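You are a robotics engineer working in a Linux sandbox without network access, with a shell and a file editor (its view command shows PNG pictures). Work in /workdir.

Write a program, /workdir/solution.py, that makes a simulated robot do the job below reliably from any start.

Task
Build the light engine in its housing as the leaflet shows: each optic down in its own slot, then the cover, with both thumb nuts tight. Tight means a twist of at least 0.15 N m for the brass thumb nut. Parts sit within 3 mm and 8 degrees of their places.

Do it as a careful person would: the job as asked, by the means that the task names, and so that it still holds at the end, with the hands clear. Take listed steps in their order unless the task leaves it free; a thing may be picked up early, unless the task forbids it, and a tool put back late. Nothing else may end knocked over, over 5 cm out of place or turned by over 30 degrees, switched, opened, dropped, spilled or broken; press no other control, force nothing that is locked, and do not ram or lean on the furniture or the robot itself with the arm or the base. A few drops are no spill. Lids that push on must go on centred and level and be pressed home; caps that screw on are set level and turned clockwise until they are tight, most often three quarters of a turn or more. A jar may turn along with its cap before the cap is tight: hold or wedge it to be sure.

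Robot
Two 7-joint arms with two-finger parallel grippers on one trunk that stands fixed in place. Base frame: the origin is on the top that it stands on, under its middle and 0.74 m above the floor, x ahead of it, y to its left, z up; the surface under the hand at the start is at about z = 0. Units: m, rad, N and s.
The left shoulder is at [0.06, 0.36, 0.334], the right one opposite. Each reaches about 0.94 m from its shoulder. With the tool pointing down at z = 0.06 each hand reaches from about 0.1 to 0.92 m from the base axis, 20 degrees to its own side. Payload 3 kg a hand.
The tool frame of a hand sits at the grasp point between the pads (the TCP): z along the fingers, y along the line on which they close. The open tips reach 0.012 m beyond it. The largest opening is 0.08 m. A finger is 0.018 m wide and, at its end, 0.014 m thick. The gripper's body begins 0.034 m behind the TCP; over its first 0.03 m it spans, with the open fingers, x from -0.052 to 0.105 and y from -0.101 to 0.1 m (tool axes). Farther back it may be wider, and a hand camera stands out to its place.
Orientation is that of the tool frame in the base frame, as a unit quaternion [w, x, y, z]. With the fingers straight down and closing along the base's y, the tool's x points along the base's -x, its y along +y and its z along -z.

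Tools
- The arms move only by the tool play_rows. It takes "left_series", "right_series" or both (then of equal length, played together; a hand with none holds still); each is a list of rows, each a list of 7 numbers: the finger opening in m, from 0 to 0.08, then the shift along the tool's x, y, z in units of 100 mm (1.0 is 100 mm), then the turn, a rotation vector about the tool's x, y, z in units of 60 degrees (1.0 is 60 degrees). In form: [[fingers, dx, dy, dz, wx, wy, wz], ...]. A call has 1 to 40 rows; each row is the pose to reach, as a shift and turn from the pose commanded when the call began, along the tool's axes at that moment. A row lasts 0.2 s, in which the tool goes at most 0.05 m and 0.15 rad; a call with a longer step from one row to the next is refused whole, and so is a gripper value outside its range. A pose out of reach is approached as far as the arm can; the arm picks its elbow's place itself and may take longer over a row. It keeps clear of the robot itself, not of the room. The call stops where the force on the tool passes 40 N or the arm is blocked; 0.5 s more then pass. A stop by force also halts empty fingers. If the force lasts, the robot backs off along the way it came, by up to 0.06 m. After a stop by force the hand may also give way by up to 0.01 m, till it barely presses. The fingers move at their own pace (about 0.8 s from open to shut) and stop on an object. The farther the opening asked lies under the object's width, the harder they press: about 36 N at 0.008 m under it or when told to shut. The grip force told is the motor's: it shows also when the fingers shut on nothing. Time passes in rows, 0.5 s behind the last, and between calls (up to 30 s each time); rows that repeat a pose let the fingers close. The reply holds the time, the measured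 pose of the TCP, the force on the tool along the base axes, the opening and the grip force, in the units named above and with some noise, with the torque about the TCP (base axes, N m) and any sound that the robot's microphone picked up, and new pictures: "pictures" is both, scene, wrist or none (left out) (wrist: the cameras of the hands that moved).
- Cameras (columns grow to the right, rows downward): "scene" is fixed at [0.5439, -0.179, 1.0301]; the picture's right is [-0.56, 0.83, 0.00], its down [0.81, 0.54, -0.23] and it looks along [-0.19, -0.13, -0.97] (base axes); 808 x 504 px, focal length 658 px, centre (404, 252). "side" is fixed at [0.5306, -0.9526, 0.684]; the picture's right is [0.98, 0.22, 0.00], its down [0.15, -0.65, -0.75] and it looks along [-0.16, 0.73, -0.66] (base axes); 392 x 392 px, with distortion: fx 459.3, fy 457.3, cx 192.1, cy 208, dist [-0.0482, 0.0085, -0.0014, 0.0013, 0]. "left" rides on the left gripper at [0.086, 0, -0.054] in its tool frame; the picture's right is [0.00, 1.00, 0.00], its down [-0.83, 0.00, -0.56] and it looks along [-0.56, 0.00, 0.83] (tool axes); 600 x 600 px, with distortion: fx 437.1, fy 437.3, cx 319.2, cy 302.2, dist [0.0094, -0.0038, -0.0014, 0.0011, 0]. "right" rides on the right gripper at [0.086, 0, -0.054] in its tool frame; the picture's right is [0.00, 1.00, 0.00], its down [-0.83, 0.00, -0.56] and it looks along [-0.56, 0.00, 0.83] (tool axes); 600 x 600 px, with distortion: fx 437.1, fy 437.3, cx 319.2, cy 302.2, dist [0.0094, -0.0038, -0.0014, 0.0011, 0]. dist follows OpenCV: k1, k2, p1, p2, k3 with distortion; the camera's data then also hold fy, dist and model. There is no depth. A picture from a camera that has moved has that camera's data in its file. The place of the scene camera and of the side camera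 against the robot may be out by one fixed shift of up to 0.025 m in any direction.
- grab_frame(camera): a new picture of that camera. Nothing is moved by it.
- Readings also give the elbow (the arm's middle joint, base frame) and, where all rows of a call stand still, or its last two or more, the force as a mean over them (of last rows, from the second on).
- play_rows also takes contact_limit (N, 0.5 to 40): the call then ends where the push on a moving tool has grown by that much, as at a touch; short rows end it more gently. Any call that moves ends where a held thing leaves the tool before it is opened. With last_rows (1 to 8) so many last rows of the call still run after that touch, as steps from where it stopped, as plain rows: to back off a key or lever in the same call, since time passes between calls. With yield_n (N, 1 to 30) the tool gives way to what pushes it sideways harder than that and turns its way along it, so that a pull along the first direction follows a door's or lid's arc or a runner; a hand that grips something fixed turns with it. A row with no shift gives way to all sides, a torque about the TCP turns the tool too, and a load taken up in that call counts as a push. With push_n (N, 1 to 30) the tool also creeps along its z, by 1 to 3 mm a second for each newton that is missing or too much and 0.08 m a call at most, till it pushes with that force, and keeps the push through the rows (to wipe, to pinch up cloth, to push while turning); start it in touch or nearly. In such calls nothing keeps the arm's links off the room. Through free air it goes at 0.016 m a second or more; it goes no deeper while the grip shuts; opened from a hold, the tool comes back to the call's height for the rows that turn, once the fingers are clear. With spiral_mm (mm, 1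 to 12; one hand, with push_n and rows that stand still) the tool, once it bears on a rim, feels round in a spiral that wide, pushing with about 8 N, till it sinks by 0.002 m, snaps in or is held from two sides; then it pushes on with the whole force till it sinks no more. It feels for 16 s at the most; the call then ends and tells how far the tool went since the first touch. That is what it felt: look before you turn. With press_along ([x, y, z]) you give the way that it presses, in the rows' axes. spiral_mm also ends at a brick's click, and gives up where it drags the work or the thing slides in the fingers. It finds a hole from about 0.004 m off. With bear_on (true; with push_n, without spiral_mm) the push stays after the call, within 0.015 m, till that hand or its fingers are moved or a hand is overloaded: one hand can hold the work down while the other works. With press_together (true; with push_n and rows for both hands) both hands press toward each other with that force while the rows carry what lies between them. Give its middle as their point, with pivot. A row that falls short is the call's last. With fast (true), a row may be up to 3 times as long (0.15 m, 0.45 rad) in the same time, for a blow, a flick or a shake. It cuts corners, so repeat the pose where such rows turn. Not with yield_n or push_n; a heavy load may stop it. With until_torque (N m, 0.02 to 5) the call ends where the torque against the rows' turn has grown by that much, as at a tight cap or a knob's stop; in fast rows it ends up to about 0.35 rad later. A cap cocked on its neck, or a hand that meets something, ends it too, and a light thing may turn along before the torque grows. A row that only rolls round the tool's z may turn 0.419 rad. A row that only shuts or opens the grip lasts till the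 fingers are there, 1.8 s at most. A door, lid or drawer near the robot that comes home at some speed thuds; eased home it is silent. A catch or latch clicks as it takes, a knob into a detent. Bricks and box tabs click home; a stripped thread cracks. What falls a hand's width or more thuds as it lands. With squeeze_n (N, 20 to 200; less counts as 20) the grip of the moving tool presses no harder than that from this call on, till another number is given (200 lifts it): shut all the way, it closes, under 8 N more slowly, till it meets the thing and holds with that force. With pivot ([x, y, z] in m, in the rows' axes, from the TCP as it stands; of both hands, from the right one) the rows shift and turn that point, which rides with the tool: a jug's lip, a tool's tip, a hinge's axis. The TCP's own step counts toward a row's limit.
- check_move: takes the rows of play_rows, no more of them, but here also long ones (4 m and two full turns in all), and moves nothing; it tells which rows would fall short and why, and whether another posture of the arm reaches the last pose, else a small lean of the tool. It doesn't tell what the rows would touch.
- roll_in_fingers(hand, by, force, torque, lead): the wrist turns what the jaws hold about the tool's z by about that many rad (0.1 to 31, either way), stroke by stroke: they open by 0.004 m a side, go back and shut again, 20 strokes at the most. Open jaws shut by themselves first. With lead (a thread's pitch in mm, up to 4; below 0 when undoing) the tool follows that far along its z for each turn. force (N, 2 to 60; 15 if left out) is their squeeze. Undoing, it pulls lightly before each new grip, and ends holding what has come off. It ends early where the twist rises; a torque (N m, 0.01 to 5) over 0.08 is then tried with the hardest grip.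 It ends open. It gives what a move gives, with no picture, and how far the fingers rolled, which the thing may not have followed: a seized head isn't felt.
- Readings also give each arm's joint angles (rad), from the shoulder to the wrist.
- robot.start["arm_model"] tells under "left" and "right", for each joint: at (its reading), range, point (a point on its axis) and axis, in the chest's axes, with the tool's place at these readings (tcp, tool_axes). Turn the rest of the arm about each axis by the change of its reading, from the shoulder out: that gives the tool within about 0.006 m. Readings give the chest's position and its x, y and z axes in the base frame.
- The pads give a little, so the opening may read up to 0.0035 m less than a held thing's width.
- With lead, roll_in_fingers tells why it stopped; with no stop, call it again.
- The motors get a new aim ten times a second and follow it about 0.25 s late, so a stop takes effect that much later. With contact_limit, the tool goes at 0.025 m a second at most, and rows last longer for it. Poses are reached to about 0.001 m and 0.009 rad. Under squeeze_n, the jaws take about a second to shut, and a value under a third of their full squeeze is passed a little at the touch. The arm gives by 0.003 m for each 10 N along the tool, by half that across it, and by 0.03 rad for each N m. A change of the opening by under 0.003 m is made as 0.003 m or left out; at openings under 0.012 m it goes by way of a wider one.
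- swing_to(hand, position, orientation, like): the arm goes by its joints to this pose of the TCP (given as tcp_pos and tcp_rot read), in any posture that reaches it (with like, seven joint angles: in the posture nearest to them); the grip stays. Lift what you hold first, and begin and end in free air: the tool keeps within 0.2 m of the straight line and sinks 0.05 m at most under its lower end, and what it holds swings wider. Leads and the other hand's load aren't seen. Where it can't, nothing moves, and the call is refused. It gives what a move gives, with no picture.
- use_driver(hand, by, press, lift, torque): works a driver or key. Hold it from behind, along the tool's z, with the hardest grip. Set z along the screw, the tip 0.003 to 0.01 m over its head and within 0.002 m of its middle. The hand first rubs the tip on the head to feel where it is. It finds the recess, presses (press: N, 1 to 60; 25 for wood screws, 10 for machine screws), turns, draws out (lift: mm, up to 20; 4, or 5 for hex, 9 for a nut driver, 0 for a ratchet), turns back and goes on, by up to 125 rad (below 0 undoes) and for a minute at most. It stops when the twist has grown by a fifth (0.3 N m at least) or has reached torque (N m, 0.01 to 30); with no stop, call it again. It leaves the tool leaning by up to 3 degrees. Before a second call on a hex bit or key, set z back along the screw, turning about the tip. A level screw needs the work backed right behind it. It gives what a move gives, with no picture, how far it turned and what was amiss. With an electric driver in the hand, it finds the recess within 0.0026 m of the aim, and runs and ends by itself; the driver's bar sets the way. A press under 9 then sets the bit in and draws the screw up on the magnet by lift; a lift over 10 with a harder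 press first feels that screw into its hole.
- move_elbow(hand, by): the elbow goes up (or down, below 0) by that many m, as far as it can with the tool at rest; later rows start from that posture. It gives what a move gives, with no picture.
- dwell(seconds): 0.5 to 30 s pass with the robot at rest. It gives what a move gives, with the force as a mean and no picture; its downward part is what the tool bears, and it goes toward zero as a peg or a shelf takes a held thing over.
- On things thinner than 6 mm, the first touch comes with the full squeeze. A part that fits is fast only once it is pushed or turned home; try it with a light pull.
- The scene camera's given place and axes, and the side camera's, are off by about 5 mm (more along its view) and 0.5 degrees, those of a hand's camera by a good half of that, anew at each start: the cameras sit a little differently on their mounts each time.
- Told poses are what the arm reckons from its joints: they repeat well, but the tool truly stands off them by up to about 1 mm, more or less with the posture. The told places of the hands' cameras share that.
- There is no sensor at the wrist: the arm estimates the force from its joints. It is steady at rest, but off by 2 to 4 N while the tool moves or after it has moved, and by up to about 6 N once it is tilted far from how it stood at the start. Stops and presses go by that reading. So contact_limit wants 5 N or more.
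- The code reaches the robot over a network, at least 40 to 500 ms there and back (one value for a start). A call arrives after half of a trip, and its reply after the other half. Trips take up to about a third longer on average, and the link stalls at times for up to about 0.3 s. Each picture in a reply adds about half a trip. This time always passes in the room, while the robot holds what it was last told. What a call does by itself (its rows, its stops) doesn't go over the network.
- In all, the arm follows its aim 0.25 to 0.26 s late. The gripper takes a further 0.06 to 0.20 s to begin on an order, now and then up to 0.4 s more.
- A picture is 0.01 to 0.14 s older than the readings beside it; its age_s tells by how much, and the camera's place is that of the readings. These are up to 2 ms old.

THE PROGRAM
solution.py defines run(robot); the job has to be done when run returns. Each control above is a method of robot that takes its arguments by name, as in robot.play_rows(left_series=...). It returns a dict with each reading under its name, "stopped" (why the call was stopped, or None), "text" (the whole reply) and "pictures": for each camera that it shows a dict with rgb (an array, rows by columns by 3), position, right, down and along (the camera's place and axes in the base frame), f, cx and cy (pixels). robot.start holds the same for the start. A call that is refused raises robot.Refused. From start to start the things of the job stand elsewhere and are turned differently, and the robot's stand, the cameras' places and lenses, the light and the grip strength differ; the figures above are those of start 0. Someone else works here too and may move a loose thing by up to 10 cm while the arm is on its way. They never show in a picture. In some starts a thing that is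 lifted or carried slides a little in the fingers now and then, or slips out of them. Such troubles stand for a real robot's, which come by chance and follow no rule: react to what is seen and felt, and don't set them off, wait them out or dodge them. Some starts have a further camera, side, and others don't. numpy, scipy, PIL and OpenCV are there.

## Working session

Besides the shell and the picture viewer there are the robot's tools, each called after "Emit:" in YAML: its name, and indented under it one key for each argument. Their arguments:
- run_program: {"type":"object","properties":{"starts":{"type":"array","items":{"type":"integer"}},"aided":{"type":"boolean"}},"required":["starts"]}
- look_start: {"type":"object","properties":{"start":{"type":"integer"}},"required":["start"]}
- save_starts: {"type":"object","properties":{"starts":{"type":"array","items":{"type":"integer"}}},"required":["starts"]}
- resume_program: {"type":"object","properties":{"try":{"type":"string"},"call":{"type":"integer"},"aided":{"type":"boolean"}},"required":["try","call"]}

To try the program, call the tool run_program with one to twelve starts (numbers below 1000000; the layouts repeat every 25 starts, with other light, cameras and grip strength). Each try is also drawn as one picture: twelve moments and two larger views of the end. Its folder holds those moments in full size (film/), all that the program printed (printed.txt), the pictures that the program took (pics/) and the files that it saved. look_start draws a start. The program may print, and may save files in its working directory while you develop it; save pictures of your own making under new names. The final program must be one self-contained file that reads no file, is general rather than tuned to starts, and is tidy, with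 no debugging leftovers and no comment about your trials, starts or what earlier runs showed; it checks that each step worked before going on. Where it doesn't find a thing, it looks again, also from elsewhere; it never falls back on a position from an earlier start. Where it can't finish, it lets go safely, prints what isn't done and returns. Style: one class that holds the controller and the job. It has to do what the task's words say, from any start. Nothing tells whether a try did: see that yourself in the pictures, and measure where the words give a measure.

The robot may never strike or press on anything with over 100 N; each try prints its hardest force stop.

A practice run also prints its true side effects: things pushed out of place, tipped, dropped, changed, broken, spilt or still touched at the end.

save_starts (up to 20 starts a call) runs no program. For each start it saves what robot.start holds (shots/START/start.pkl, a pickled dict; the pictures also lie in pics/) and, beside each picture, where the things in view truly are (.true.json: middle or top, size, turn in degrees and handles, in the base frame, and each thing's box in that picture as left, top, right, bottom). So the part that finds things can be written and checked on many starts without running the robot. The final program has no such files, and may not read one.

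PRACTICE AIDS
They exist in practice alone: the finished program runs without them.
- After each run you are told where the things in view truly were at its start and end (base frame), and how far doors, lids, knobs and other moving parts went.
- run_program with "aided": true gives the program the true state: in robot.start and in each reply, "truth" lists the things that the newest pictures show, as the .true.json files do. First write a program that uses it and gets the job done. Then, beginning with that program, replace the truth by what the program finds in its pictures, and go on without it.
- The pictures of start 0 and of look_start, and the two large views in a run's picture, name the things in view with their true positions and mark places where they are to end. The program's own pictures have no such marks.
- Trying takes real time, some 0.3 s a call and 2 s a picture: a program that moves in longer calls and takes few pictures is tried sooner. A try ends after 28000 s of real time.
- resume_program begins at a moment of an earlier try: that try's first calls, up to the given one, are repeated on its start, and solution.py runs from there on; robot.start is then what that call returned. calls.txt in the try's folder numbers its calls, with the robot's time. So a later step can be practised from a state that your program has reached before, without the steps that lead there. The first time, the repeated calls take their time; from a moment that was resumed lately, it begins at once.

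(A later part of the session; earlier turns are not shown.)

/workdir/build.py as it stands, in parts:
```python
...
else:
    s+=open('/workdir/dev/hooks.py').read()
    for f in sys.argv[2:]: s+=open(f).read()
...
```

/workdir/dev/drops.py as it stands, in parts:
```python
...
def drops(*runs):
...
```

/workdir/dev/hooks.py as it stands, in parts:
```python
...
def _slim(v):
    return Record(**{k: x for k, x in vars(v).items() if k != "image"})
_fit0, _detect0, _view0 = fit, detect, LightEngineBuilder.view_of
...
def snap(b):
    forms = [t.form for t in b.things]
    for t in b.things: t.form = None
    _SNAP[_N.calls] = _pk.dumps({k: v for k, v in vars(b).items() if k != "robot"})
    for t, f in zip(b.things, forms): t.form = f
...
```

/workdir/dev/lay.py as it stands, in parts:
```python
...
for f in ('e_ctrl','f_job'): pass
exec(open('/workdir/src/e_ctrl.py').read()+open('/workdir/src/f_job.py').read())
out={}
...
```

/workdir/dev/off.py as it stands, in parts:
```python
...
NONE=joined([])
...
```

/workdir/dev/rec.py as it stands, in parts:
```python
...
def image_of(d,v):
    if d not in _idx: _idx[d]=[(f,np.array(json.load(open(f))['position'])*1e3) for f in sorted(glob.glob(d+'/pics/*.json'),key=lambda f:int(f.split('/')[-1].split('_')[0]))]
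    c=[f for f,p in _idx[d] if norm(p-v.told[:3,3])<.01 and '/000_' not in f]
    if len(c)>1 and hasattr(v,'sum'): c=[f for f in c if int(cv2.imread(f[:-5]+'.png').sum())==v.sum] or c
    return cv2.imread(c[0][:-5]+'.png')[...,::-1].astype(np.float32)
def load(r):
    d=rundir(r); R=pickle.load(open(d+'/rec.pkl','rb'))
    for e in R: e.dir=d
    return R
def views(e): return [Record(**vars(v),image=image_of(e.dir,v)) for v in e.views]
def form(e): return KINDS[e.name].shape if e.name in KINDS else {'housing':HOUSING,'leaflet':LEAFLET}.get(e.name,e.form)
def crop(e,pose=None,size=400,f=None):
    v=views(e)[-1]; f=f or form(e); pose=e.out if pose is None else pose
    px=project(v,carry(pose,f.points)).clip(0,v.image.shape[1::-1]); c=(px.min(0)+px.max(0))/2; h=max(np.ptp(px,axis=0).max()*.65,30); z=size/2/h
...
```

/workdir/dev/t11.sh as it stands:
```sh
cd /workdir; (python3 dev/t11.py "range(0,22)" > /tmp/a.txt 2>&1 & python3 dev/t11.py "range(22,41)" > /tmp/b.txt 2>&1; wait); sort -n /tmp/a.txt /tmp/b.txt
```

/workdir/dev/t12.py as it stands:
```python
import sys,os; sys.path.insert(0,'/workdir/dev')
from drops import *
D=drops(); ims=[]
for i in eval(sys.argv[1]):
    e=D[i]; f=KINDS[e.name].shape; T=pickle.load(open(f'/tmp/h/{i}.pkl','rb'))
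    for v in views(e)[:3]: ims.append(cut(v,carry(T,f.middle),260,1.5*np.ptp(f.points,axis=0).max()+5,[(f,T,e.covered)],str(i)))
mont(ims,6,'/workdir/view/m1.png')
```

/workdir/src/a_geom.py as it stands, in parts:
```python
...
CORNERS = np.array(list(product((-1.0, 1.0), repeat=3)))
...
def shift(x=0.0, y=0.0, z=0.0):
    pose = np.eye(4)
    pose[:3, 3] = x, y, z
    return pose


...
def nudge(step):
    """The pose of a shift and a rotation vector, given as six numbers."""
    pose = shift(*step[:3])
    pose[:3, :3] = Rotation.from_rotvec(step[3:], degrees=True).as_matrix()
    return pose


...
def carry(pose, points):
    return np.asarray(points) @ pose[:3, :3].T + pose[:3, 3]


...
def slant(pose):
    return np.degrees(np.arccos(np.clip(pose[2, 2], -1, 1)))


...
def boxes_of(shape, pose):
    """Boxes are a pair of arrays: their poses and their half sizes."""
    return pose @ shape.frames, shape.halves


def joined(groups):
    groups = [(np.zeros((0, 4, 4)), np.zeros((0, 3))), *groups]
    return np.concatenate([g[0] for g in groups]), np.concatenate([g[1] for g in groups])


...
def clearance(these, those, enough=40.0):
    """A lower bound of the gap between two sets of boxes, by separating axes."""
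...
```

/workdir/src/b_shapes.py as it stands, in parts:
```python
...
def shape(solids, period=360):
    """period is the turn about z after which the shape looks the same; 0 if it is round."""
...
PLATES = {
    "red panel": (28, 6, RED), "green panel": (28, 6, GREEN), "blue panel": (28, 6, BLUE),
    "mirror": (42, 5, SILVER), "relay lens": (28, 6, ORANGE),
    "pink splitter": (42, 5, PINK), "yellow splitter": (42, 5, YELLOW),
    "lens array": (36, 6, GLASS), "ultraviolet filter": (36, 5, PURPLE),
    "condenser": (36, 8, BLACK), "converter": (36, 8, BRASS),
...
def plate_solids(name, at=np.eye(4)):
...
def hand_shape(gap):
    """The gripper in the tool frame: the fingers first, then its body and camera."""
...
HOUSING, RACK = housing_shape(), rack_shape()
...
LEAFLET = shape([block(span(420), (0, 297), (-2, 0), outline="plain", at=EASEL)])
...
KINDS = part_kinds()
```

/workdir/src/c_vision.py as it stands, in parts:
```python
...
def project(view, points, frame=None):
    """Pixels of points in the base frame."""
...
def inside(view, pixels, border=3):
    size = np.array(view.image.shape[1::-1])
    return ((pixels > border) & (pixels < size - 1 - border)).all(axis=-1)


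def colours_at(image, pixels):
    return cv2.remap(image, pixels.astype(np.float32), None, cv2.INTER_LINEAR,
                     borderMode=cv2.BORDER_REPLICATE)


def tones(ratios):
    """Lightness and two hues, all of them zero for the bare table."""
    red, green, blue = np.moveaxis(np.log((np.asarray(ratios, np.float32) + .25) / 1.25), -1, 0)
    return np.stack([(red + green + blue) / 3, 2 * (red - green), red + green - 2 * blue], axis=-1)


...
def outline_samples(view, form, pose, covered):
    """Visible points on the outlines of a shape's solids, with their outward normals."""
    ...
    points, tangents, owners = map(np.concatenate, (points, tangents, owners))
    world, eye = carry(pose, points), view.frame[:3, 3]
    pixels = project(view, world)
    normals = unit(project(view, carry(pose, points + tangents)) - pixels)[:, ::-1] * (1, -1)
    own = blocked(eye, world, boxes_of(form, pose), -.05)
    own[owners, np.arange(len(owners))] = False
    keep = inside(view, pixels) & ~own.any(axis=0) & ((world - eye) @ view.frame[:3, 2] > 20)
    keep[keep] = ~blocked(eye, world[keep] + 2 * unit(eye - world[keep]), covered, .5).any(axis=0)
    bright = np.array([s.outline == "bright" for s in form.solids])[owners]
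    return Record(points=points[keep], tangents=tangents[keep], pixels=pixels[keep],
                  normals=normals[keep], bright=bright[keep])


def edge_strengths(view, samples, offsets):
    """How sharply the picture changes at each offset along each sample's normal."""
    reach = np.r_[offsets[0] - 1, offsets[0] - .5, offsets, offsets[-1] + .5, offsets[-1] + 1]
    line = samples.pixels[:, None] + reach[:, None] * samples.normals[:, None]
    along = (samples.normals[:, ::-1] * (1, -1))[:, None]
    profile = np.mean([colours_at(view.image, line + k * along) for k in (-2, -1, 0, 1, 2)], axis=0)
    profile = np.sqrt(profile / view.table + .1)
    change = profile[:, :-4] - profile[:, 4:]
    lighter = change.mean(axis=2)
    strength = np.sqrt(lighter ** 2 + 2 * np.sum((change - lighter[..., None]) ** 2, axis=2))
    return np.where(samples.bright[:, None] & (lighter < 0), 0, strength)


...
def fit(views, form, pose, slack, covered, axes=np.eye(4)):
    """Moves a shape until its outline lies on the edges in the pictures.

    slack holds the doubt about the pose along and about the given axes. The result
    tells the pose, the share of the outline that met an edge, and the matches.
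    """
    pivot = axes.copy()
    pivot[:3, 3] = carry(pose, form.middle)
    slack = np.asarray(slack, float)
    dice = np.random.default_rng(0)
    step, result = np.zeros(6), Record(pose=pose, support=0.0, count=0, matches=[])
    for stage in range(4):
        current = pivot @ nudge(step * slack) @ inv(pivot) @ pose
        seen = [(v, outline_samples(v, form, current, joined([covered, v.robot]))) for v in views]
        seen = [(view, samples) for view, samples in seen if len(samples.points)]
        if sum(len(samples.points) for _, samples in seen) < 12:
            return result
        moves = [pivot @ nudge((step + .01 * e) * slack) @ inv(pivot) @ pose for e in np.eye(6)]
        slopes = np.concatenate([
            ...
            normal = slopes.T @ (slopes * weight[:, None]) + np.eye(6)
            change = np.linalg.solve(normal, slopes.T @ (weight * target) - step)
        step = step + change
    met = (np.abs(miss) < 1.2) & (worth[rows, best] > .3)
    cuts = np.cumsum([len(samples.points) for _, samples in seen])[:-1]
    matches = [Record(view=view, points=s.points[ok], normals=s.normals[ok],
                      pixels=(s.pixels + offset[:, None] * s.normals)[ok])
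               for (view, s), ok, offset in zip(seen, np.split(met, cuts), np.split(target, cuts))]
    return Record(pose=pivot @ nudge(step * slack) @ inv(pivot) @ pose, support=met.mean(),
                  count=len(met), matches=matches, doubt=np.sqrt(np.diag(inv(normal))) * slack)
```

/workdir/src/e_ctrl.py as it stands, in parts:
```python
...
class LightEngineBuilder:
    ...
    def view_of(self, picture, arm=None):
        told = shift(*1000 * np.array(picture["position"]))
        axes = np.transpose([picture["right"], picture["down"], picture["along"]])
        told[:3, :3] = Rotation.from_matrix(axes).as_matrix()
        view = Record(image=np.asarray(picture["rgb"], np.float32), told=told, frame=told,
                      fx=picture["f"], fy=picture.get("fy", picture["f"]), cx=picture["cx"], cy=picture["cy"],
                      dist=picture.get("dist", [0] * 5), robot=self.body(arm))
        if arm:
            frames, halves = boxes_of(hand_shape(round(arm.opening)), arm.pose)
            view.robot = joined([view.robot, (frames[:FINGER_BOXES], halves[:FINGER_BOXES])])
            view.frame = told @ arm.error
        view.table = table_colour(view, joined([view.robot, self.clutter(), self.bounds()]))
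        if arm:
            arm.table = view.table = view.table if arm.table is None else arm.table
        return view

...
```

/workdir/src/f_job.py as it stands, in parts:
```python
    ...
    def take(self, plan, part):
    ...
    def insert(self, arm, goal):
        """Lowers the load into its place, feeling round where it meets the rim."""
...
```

View /workdir/view/m1.png

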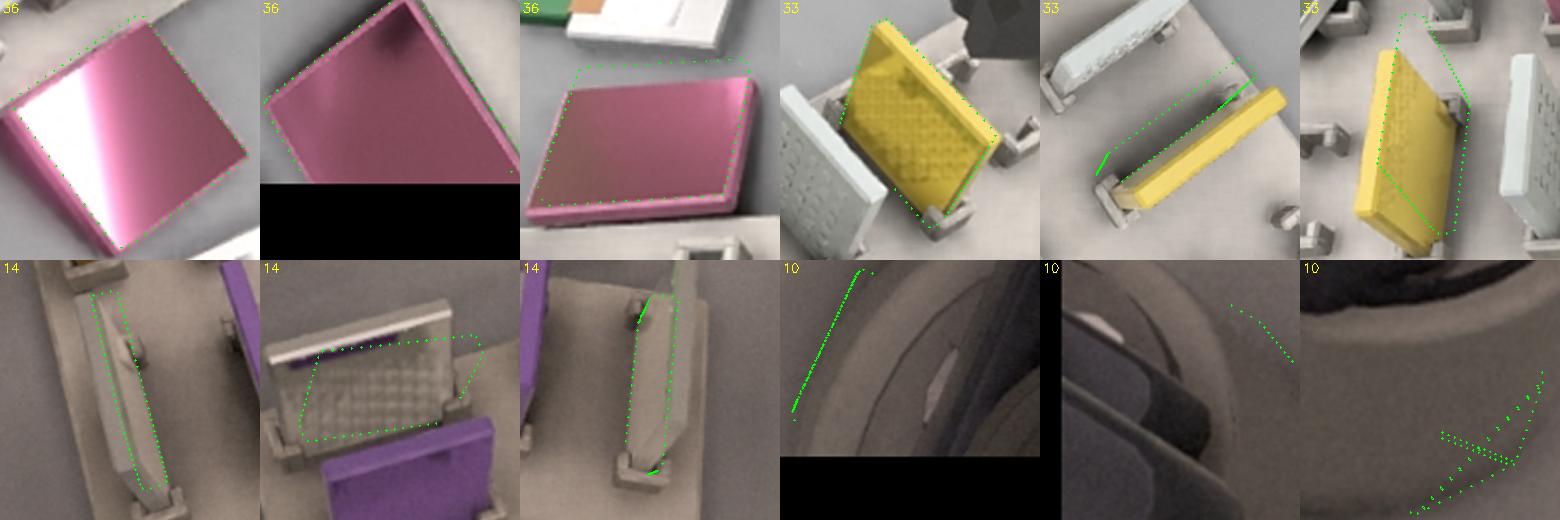

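```bash
cd /workdir && cat > dev/hunt.py <<'EOF'
def masked(view, boxes):
    """A view in which the pixels that show the boxes are disregarded."""
    mask = np.zeros(view.image.shape[:2], np.float32)
    for frame, half in zip(*boxes):
        corners = carry(frame, CORNERS * (half + 1))
        if carry(inv(view.frame), corners)[:, 2].min() > 10:
            cv2.fillConvexPoly(mask, cv2.convexHull(project(view, corners).astype(np.int32)), 1)
    return Record(**{**vars(view), "mask": mask})


def edge_maps(view, blur):
    """For each of eight directions, how near each pixel lies to an edge across that direction."""
    down, right = np.gradient(np.sqrt(cv2.GaussianBlur(view.image, (0, 0), 1) / view.table + .1), axis=(0, 1))
    straight, skew = (cv2.GaussianBlur(term.sum(axis=2), (0, 0), 1.5)
                      for term in (right ** 2 - down ** 2, 2 * right * down))
    strength, direction = np.hypot(straight, skew) * (1 - view.mask), np.arctan2(skew, straight) / 2
    maps = []
    for way in np.arange(8) * np.pi / 8:
        edges = strength / (strength + 6e-5) * np.exp(-(np.sin(direction - way) / .3) ** 2)
        near = cv2.GaussianBlur(cv2.dilate(edges, np.ones((int(blur) | 1,) * 2, np.uint8)), (0, 0), .6 * blur)
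        maps.append((near - .7 * cv2.blur(near, (int(12 * blur),) * 2)) * (1 - view.mask))
    return np.pad(np.float32(maps)[:, 1:-1, 1:-1], ((0, 0), (1, 1), (1, 1)))


def rests_on(form, pose, covered, leeway):
    """Tells whether a shape could lie so: it touches the table or a box and cuts into neither."""
    frames, halves = boxes_of(form, pose)
    height = carry(pose, form.points)[:, 2].min()
    large = [array[covered[1].max(axis=1) > 8] for array in covered]
    return (min(height, clearance((frames, form.cores), large) + 1) > -leeway
            and min(height, clearance((frames, halves), covered)) < leeway)


def rough_poses(views, form, centre, covered):
    """Poses, turned any way, in which a shape's outline lies near edges in all the pictures."""
    poses = np.tile(np.eye(4), (2000, 1, 1))
    poses[:, :3, :3] = Rotation.random(len(poses), 0).as_matrix()
    poses[:, :3, 3] = -poses[:, :3, :3] @ form.middle
    poses[:, 2, 3] = -(poses[:, 2, :3] @ form.points.T).min(axis=1)
    tiles = carry(shift(*centre[:2]), list(product((-80, 0, 80), (-80, 0, 80), [10])))
    grid = np.array(list(product(range(-38, 40, 4), range(-38, 40, 4), (-9, -1, 7, 15))))
    merits = np.zeros((len(tiles), len(poses), len(grid)), np.float32)
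    for view in views:
        maps = edge_maps(view, 2.5 * view.fx / norm(view.frame[:3, 3] - centre))
        stride, strokes = (1, maps.shape[2]), []
        for pose in poses:
            samples = outline_samples(view, form, shift(*centre[:2]) @ pose, joined([]))
            some = np.arange(20) * len(samples.points) // 20
            strokes.append(carry(pose, [samples.points[some], (samples.points + samples.tangents)[some]]))
        for tile, merit in zip(tiles, merits):
            starts, ends = np.moveaxis(project(view, tile + strokes), 1, 0)
            x, y = np.moveaxis(ends - starts, -1, 0)
            ways = np.round(np.arctan2(x, -y) * 8 / np.pi).astype(int) % 8
            offsets = np.round(starts - project(view, tile)).astype(int) @ stride + ways * maps[0].size
            anchors = np.round(project(view, tile + grid)).astype(int)
            seen, anchors = inside(view, anchors, 20), anchors @ stride
            for row, offset in zip(merit, offsets):
                row += maps.take(offset[:, None] + anchors, mode="clip").mean(axis=0) * seen
    best, spots = merits.max(axis=2), []
    for tile, index in zip(*np.unravel_index(np.argsort(-best, axis=None)[:3000], best.shape)):
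        spot = tiles[tile] + grid[merits[tile, index].argmax()]
        if len(spots) < 30 and sum(norm((spot - other)[:2]) < 12 for other in spots) < 4:
            if rests_on(form, shift(*spot) @ poses[index], covered, 7):
                spots.append(spot)
                yield shift(*spot) @ poses[index]


def settle(views, form, guesses, covered):
    """The best fit from any of the guesses, also tried in the quarter turns that look alike."""
    def best(poses, slack):
        fits = [fit(views, form, pose, slack, covered) for pose in poses]
        return sorted((found for found in fits if rests_on(form, found.pose, covered, 2.5)),
                      key=lambda found: -found.proof)

    size = np.ptp(form.points, axis=0)
    turns = [nudge([*form.middle, *quarter.as_rotvec(degrees=True)]) @ shift(*-form.middle)
             for quarter in Rotation.create_group("O") if np.abs(np.abs(quarter.apply(size)) - size).max() < 11]
    fits = best(guesses, (2, 2, 3, 8, 8, 6))
    fits = best([found.pose for found in fits[:6]], (1.5, 1.5, 2, 5, 5, 3))
    for count, slack in ((2, (2, 2, 2.5, 6, 6, 3)), (1, (1, 1, 1.5, 3, 3, 1.5))):
        fits = best([found.pose @ other for found in fits[:count] for other in turns], slack)
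    return fits


EOF
python3 - <<'EOF'
p='/workdir/src/c_vision.py'; s=open(p).read()
s=s.replace('''    bright = np.array([s.outline == "bright" for s in form.solids])[owners]
    return Record(points=points[keep], tangents=tangents[keep], pixels=pixels[keep],
                  normals=normals[keep], bright=bright[keep])
''','''    return Record(points=points[keep], tangents=tangents[keep], pixels=pixels[keep], normals=normals[keep],
                  outlines=np.array([s.outline for s in form.solids])[owners[keep]],
                  colours=np.array([s.colour for s in form.solids])[owners[keep]])


def hues_agree(view, samples):
    """Tells for each sample whether the picture has the solid's hue just inside the outline."""
    seen = colours_at(view.image, samples.pixels[:, None] - np.c_[2:5] * samples.normals[:, None])
    seen, painted = tones(seen.mean(axis=1) / view.table)[:, 1:], tones(samples.colours)[:, 1:]
    return (norm(seen - painted, axis=1) < .4 + .35 * norm(painted, axis=1)) | (samples.outlines != "plain")
''')
s=s.replace("np.where(samples.bright[:, None] & (lighter < 0), 0, strength)",'np.where((samples.outlines == "bright")[:, None] & (lighter < 0), 0, strength)')
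s=s.replace("Record(pose=pose, support=0.0, count=0, matches=[])","Record(pose=pose, support=0.0, proof=0.0, share=0.0, count=0, matches=[])")
s=s.replace('''    return Record(pose=pivot @ nudge(step * slack) @ inv(pivot) @ pose, support=met.mean(),
                  count=len(met), matches=matches, doubt=np.sqrt(np.diag(inv(normal))) * slack)''','''    telling = np.concatenate([1 - colours_at(view.mask, s.pixels[None])[0] for view, s in seen])
    sure = met & np.concatenate([hues_agree(*pair) for pair in seen])
    return Record(pose=pivot @ nudge(step * slack) @ inv(pivot) @ pose, support=met.mean(),
                  proof=telling @ (sure - .5), share=telling @ sure / (telling.sum() + 10), count=len(met), matches=matches)''')
open(p,'w').write(s)
p='/workdir/src/e_ctrl.py'; s=open(p).read()
s=s.replace('''        if arm:
            frames, halves = boxes_of(hand_shape(round(arm.opening)), arm.pose)''','''        view.mask = np.zeros(view.image.shape[:2], np.float32)
        if arm:
            frames, halves = boxes_of(hand_shape(round(arm.opening)), arm.pose)''')
open(p,'w').write(s)
p='/workdir/dev/hooks.py'; s=open(p).read()
s=s.replace('if k != "image"','if k not in ("image", "mask")'); open(p,'w').write(s)
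p='/workdir/dev/rec.py'; s=open(p).read()
s=s.replace('''def views(e): return [Record(**vars(v),image=image_of(e.dir,v)) for v in e.views]''','''def views(e):
    vs=[Record(**vars(v),image=image_of(e.dir,v)) for v in e.views]
    for v in vs: v.mask=np.zeros(v.image.shape[:2],np.float32)
    return vs'''); open(p,'w').write(s)
EOF
cat > dev/t11.py <<'EOF'
import sys,os; os.environ['OMP_NUM_THREADS']='1'; sys.path.insert(0,'/workdir/dev')
from drops import *
cv2.setNumThreads(1)
if 'settle' not in globals(): exec(open('/workdir/dev/hunt.py').read())
D=drops(); NEG=os.environ.get('NEG')
def scene(i):
    e=D[i]; S=pickle.loads(pickle.load(open(e.dir+'/snap.pkl','rb'))[e.call]); vs=views(e)[:3]
    rid=[p for p in S['parts'] if p.holder is not None]
    r=fit(vs,shape(RACK.solids+[s for p in rid for s in plate_solids(p.name,p.holder)]),S['rack'].pose,(2,2,.5,0,0,1),NONE)
    rack=r.pose if r.support>.6 and r.count>200 else S['rack'].pose
    parts=[boxes_of(KINDS[p.name].shape,rack@p.holder if p.holder is not None else p.pose) for p in S['parts'] if p.pose is not None or p.holder is not None]
    parts+=[boxes_of(KINDS[o.name].shape,pickle.load(open(f'/tmp/h/good{j}.pkl','rb'))) for j,o in enumerate(D[:i+bool(NEG)]) if o.run==e.run and j not in (9,39) and os.path.exists(f'/tmp/h/good{j}.pkl')]
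    return vs,parts,joined([boxes_of(HOUSING,S['housing'].pose),boxes_of(RACK,rack),boxes_of(LEAFLET,S['leaflet'].pose),*parts]),S,rack
if __name__=='__main__':
  for i in eval(sys.argv[1]):
    e=D[i]
    if e.name=='cover' or e.true and norm((e.at-e.last[:3,3])[:2])>110: continue
    vs,parts,cov,S,_=scene(i); f=KINDS[e.name].shape
    vs=[masked(v,joined([v.robot,boxes_of(LEAFLET,S['leaflet'].pose),*parts])) for v in vs]
    r=settle(vs,f,rough_poses(vs,f,e.last[:3,3]*(1,1,0)+(0,0,15),cov),cov)
    if not r: print(i,e.name,'NONE'); continue
    b=r[0]; err=norm(carry(b.pose,f.middle)-e.at) if e.true else -1; pickle.dump(b.pose,open(f'/tmp/h/{i}.pkl','wb'))
    if NEG: print(i,e.name[:4],'%.2f/%.0f'%(b.share,b.proof)); continue
    if err<4: pickle.dump(b.pose,open(f'/tmp/h/good{i}.pkl','wb'))
    alt=[x for x in r if (abs(x.pose[:3,2]@b.pose[:3,2]) if e.name in PLATES and 'panel' not in e.name else x.pose[:3,2]@b.pose[:3,2])<.7]
    print(i,e.name[:4],'e%.1f t%.0f/%s %.2f/%.2f'%(err,slant(b.pose),e.true and e.true['tilt'],b.share,b.support),'%.0f/%.0f'%(b.proof,alt[0].proof if alt else 0),flush=True)
EOF
bash dev/t11.sh | tr '\n' ';'; echo; NEG=1 bash dev/t11.sh | tr '\n' ';'
```

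```text
0 pris e1.2 t0/0 0.94/1.00 202/98;1 gree e1.3 t11/10 0.78/0.87 96/-8;3 pink e1.1 t91/90 0.79/0.82 72/16;4 lens e1.5 t17/17 0.87/0.94 59/30;5 ultr e1.1 t90/90 0.93/0.98 98/0;6 conv e1.0 t90/90 0.57/0.96 22/3;7 obje e0.8 t90/90 0.79/0.81 153/141;9 nut e-1.0 t70/None 0.00/0.45 -10/-19;10 pris e0.8 t92/90 0.85/0.88 117/96;12 blue e0.8 t89/90 0.71/0.74 72/-50;13 mirr e84.7 t90/0 0.72/0.75 55/41;14 rela e0.5 t90/90 0.91/0.96 77/0;15 yell e1.6 t88/90 0.80/0.88 79/4;16 lens e0.3 t109/109 0.87/0.92 81/54;17 cond e0.8 t84/84 0.94/0.98 108/28;18 obje e2.0 t90/90 0.79/0.81 156/118;20 nut e-1.0 t2/None 0.76/0.88 74/-19;21 nut e-1.0 t1/None 0.88/1.00 102/44;22 blue e1.2 t0/0 0.81/0.86 94/-41;23 mirr e7.0 t170/10 0.63/0.66 32/-2;24 rela e1.5 t90/90 0.83/0.93 56/-41;25 yell e0.9 t89/90 0.89/0.94 100/-8;26 lens e177.1 t127/95 0.63/0.68 33/28;27 conv e0.9 t91/90 0.71/0.76 55/35;28 obje e1.1 t165/164 0.83/0.85 172/160;30 nut e-1.0 t4/None 0.74/0.83 44/8;31 gree e0.6 t89/90 0.79/0.81 97/-51;32 mirr e0.6 t100/83 0.80/0.83 78/32;33 mirr e1.1 t34/34 0.76/0.93 57/0;34 pink e1.5 t101/77 0.79/0.82 76/11;35 lens e0.7 t110/71 0.87/0.92 74/19;36 ultr e0.6 t180/0 0.71/0.97 43/-6;37 obje e2.3 t92/0 0.54/0.55 25/20;39 nut e-1.0 t175/None 0.50/0.53 6/0;40 nut e-1.0 t1/None 0.86/0.98 100/4;
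0 pris 0.48/0;1 gree 0.54/16;3 pink 0.00/-52;4 lens 0.52/9;5 ultr 0.00/-68;6 conv 0.00/-69;7 obje 0.40/-38;9 nut 0.00/-10;10 pris 0.37/-28;12 blue 0.54/13;13 mirr 0.72/55;14 rela 0.00/-49;15 yell 0.00/-84;16 lens 0.60/23;17 cond 0.57/18;18 obje 0.50/5;20 nut 0.03/-54;21 nut 0.00/0;22 blue 0.50/4;23 mirr 0.57/10;24 rela 0.00/-80;25 yell 0.00/-50;26 lens 0.63/33;27 conv 0.00/-74;28 obje 0.38/-44;30 nut 0.00/-80;31 gree 0.44/-13;32 mirr 0.41/-11;33 mirr 0.54/10;34 pink 0.00/-50;35 lens 0.45/-5;36 ultr 0.00/-68;37 obje 0.46/-2;39 nut 0.50/6;40 nut 0.00/-58;
```

```bash
cd /workdir && python3 - <<'EOF'
p='/workdir/src/c_vision.py'; s=open(p).read()
s=s.replace('''    return (norm(seen - painted, axis=1) < .4 + .35 * norm(painted, axis=1)) | (samples.outlines != "plain")''','''    misses = [norm(seen - depth * painted, axis=1) for depth in np.arange(.5, 1.9, .2)]
    return (np.min(misses, axis=0) < .4) | (samples.outlines != "plain")''')
open(p,'w').write(s)
p='/workdir/dev/t11.py'; s=open(p).read()
s=s.replace("boxes_of(LEAFLET,S['leaflet'].pose),*parts])) for v","boxes_of(LEAFLET,S['leaflet'].pose),*[b for b in parts if b[1].max()<100]])) for v"); open(p,'w').write(s)
EOF
(python3 dev/t11.py "6,13,23" > /tmp/a.txt 2>&1 & python3 dev/t11.py "26,36,37" > /tmp/b.txt 2>&1; wait); cat /tmp/a.txt /tmp/b.txt;  python3 dev/t12.py "13,23,37,26"
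```

```text
6 conv e1.0 t90/90 0.65/0.96 38/15
13 mirr e84.7 t90/0 0.72/0.75 55/41
23 mirr e7.0 t170/10 0.63/0.66 32/-2
26 lens e1.1 t96/95 0.90/0.94 84/0
36 ultr e0.6 t180/0 0.84/0.97 66/22
37 obje e2.3 t92/0 0.54/0.55 25/20
```

View /workdir/view/m1.png

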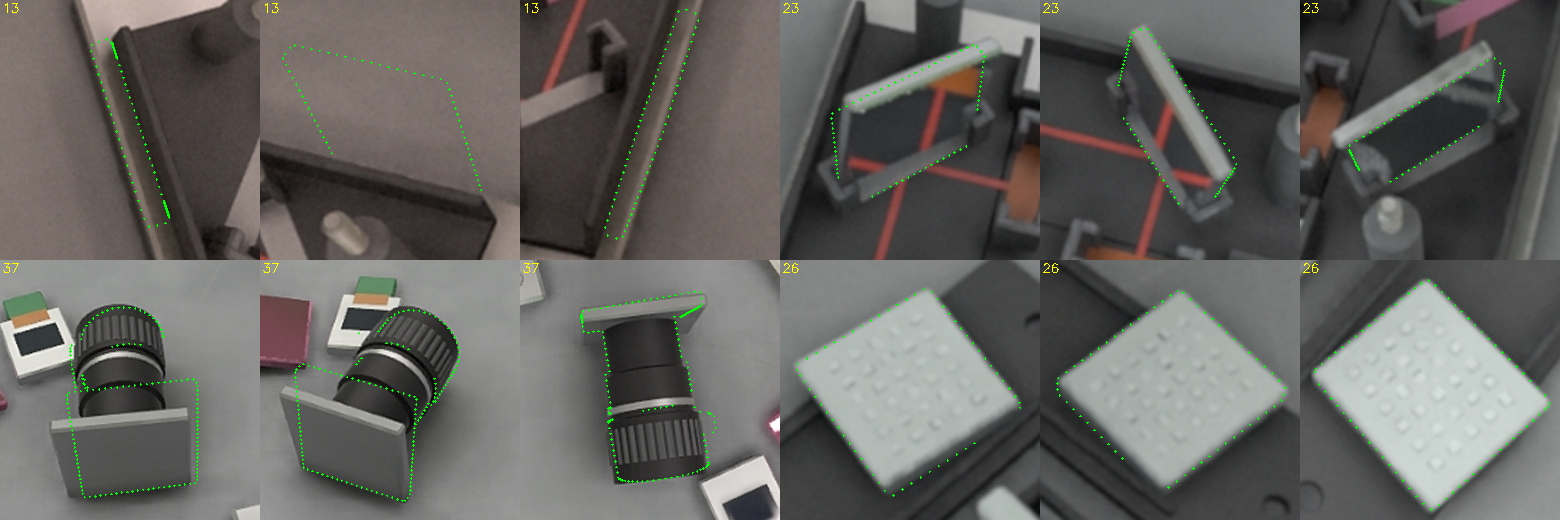

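```bash
cd /workdir && python3 - <<'EOF'
p='/workdir/src/c_vision.py'; s=open(p).read()
s=s.replace("np.arange(.5, 1.9, .2)","np.arange(.4, 1.9, .2)")
a=s.index("    telling = np.concatenate("); b=s.index("\n\n",a)
s=s[:a]+'''    telling = [1 - colours_at(view.mask, s.pixels[None])[0] for view, s in seen]
    sure = np.array([weight @ (ok & hues_agree(*pair)) for weight, ok, pair in zip(telling, np.split(met, cuts), seen)])
    told = np.array([weight.sum() for weight in telling])
    share = .7 * sure.sum() / (told.sum() + 10) + .3 * np.min((sure + 5) / (told + 8))
    return Record(pose=pivot @ nudge(step * slack) @ inv(pivot) @ pose, support=met.mean(),
                  proof=told.sum() * (share - .45), share=share, count=len(met), matches=matches)'''+s[b:]
open(p,'w').write(s)
p='/workdir/dev/hunt.py'; s=open(p).read()
a=s.index("    fits = best(guesses")
s=s[:a]+'''    dice, slack = np.random.default_rng(0), np.array([2, 2, 2.5, 6, 6, 5])
    fits = best(guesses, 1.3 * slack)
    fits = best([found.pose for found in fits[:6]], slack)
    for _ in range(3):
        jolts = [shift(*form.middle) @ nudge(dice.normal(0, 1.3 * slack)) @ shift(*-form.middle) for _ in range(8)]
        fits = best([found.pose @ jolt for found in fits[:2] for jolt in jolts], slack, fits)
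        fits = best([found.pose @ other for found in fits[:1] for other in turns], slack, fits)
    return best([found.pose for found in fits[:6]], .5 * slack)


'''
s=s.replace('''    def best(poses, slack):
        fits = [fit(views, form, pose, slack, covered) for pose in poses]
''','''    def best(poses, slack, earlier=()):
        fits = [*earlier, *(fit(views, form, pose, slack, covered) for pose in poses)]
''')
open(p,'w').write(s)
EOF
time bash dev/t11.sh | tr '\n' ';'
```

```text
0 pris e1.2 t0/0 0.94/1.00 215/0;1 gree e1.3 t11/10 0.76/0.87 101/0;3 pink e1.0 t92/90 0.82/0.86 82/0;4 lens e1.5 t163/17 0.86/0.94 56/0;5 ultr e33.0 t109/90 0.20/0.48 -52/0;6 conv e1.0 t90/90 0.70/0.97 54/0;7 obje e0.9 t90/90 0.79/0.81 169/0;9 nut e-1.0 t15/None 0.64/0.69 53/0;10 pris e0.8 t92/90 0.84/0.87 122/0;12 blue e0.8 t89/90 0.71/0.74 79/0;13 mirr e7.8 t157/0 0.68/0.71 59/0;14 rela e0.5 t90/90 0.91/0.96 77/0;15 yell e1.6 t88/90 0.75/0.89 72/0;16 lens e0.3 t71/109 0.86/0.92 79/0;17 cond e0.8 t84/84 0.94/0.98 109/0;18 obje e1.9 t90/90 0.79/0.81 170/0;20 nut e-1.0 t3/None 0.78/0.91 83/0;21 nut e-1.0 t1/None 0.88/1.00 108/0;22 blue e1.2 t0/0 0.80/0.86 98/0;23 mirr e0.5 t170/10 0.70/0.82 58/0;24 rela e1.5 t90/90 0.90/0.93 66/0;25 yell e0.9 t89/90 0.87/0.94 101/0;26 lens e1.1 t96/95 0.88/0.95 81/0;27 conv e1.3 t90/90 0.73/0.79 61/0;28 obje e1.1 t165/164 0.83/0.85 186/0;30 nut e-1.0 t5/None 0.82/0.87 54/0;31 gree e0.6 t89/90 0.75/0.81 93/0;32 mirr e0.6 t100/83 0.79/0.84 81/0;33 mirr e1.1 t146/34 0.73/0.93 53/0;34 pink e1.3 t80/77 0.87/0.91 97/0;35 lens e0.7 t110/71 0.86/0.91 72/0;36 ultr e0.6 t180/0 0.91/0.97 80/0;37 obje e7.5 t90/0 0.49/0.54 20/0;39 nut e-1.0 t171/None 0.43/0.52 -4/0;40 nut e-1.0 t1/None 0.86/0.98 103/0;
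real	5m7.366s
user	9m31.465s
sys	0m3.996s
```

```bash
cd /workdir && NEG=1 bash dev/t11.sh | grep -E "pris|gree|lens|obje|blue|mirr|cond" | tr '\n' ';'
```

```text
0 pris 0.50/10;1 gree 0.47/4;4 lens 0.54/18;7 obje 0.40/-18;10 pris 0.51/20;12 blue 0.58/26;13 mirr 0.68/59;16 lens 0.64/33;17 cond 0.52/16;18 obje 0.48/13;22 blue 0.46/4;23 mirr 0.59/9;26 lens 0.70/47;28 obje 0.32/-43;31 gree 0.45/-0;32 mirr 0.46/2;33 mirr 0.57/13;35 lens 0.56/13;37 obje 0.43/-6;
```

```bash
cd /workdir && ls -la . src dev && wc -l src/*.py
```

```text
.:
total 116
drwxr-xr-x  9 agent agent  4096 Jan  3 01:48 .
drwxr-xr-x 22 root  root   4096 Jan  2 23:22 ..
-rw-r--r--  1 agent agent   430 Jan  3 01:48 build.py
drwxr-xr-x  2 agent agent  4096 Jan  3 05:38 dev
drwxr-xr-x  2 agent agent  4096 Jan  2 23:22 pics
drwxr-xr-x 34 agent agent  4096 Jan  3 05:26 runs
drwxr-xr-x 27 agent agent  4096 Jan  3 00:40 shots
-rw-r--r--  1 agent agent 72052 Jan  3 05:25 solution.py
drwxr-xr-x  2 agent agent  4096 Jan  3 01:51 src
drwxr-xr-x  3 agent agent  4096 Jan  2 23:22 start0
drwxr-xr-x  2 agent agent  4096 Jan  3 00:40 view

dev:
total 284
drwxr-xr-x 2 agent agent  4096 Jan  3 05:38 .
drwxr-xr-x 9 agent agent  4096 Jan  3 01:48 ..
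-rw-r--r-- 1 agent agent  3187 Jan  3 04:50 _blob.py
-rw-r--r-- 1 agent agent  2164 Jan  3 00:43 base.py
-rw-r--r-- 1 agent agent   345 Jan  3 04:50 blob.py
-rw-r--r-- 1 agent agent  2599 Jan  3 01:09 cal0.py
-rw-r--r-- 1 agent agent   224 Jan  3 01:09 cal6.npy
-rw-r--r-- 1 agent agent   440 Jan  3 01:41 cal6.pkl
-rw-r--r-- 1 agent agent  1282 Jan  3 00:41 cam.py
-rw-r--r-- 1 agent agent  1917 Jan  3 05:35 drops.py
-rw-r--r-- 1 agent agent  2624 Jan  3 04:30 dry.py
-rwxr-xr-x 1 agent agent   251 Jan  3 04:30 dry2.sh
-rw-r--r-- 1 agent agent   479 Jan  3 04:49 full.py
-rw-r--r-- 1 agent agent  3854 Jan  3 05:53 hooks.py
-rw-r--r-- 1 agent agent  5206 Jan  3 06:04 hunt.py
-rw-r--r-- 1 agent agent   840 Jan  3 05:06 knurl.py
-rw-r--r-- 1 agent agent  1902 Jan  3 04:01 lay.py
-rw-r--r-- 1 agent agent 88122 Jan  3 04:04 layouts.pkl
-rwxr-xr-x 1 agent agent   294 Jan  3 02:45 lg.sh
-rw-r--r-- 1 agent agent   888 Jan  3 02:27 mont.py
-rw-r--r-- 1 agent agent   716 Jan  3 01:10 o2.py
-rw-r--r-- 1 agent agent  1219 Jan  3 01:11 o3.py
-rw-r--r-- 1 agent agent  1234 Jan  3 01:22 o4.py
-rw-r--r-- 1 agent agent  1485 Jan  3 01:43 off.py
-rw-r--r-- 1 agent agent  2204 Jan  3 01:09 ortho.py
-rw-r--r-- 1 agent agent  2068 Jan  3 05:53 rec.py
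-rw-r--r-- 1 agent agent   450 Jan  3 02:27 show.py
-rw-r--r-- 1 agent agent   704 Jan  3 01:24 t1.py
-rw-r--r-- 1 agent agent   760 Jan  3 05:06 t10.py
-rw-r--r-- 1 agent agent  2106 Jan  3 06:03 t11.py
-rw-r--r-- 1 agent agent   157 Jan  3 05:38 t11.sh
-rw-r--r-- 1 agent agent   358 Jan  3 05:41 t12.py
-rw-r--r-- 1 agent agent  1343 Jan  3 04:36 t13.py
-rw-r--r-- 1 agent agent  1982 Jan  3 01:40 t2.py
-rw-r--r-- 1 agent agent  1476 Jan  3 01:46 t3.py
-rw-r--r-- 1 agent agent   352 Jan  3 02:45 t4.py
-rw-r--r-- 1 agent agent   765 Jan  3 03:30 t5.py
-rw-r--r-- 1 agent agent  1142 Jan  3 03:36 t6.py
-rw-r--r-- 1 agent agent   752 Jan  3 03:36 t7.py
-rw-r--r-- 1 agent agent   787 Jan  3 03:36 t8.py
-rw-r--r-- 1 agent agent   603 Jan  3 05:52 t9.py
-rw-r--r-- 1 agent agent   854 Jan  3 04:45 w2.py
-rw-r--r-- 1 agent agent   788 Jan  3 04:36 w3.py
-rw-r--r-- 1 agent agent  1794 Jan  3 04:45 why.py
-rw-r--r-- 1 agent agent   811 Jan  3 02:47 x1.py
-rw-r--r-- 1 agent agent   905 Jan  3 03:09 x2.py
-rw-r--r-- 1 agent agent   133 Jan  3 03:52 x3.py
-rw-r--r-- 1 agent agent   915 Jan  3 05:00 x4.py
-rw-r--r-- 1 agent agent  1575 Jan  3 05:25 x5.py

src:
total 84
drwxr-xr-x 2 agent agent  4096 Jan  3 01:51 .
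drwxr-xr-x 9 agent agent  4096 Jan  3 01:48 ..
-rw-r--r-- 1 agent agent  4464 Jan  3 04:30 a_geom.py
-rw-r--r-- 1 agent agent 11829 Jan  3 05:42 b_shapes.py
-rw-r--r-- 1 agent agent 15313 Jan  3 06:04 c_vision.py
-rw-r--r-- 1 agent agent  7096 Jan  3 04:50 d_arm.py
-rw-r--r-- 1 agent agent 14860 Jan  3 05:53 e_ctrl.py
-rw-r--r-- 1 agent agent 14445 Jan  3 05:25 f_job.py
  130 src/a_geom.py
  234 src/b_shapes.py
  268 src/c_vision.py
  151 src/d_arm.py
  291 src/e_ctrl.py
  277 src/f_job.py
 1351 total
```

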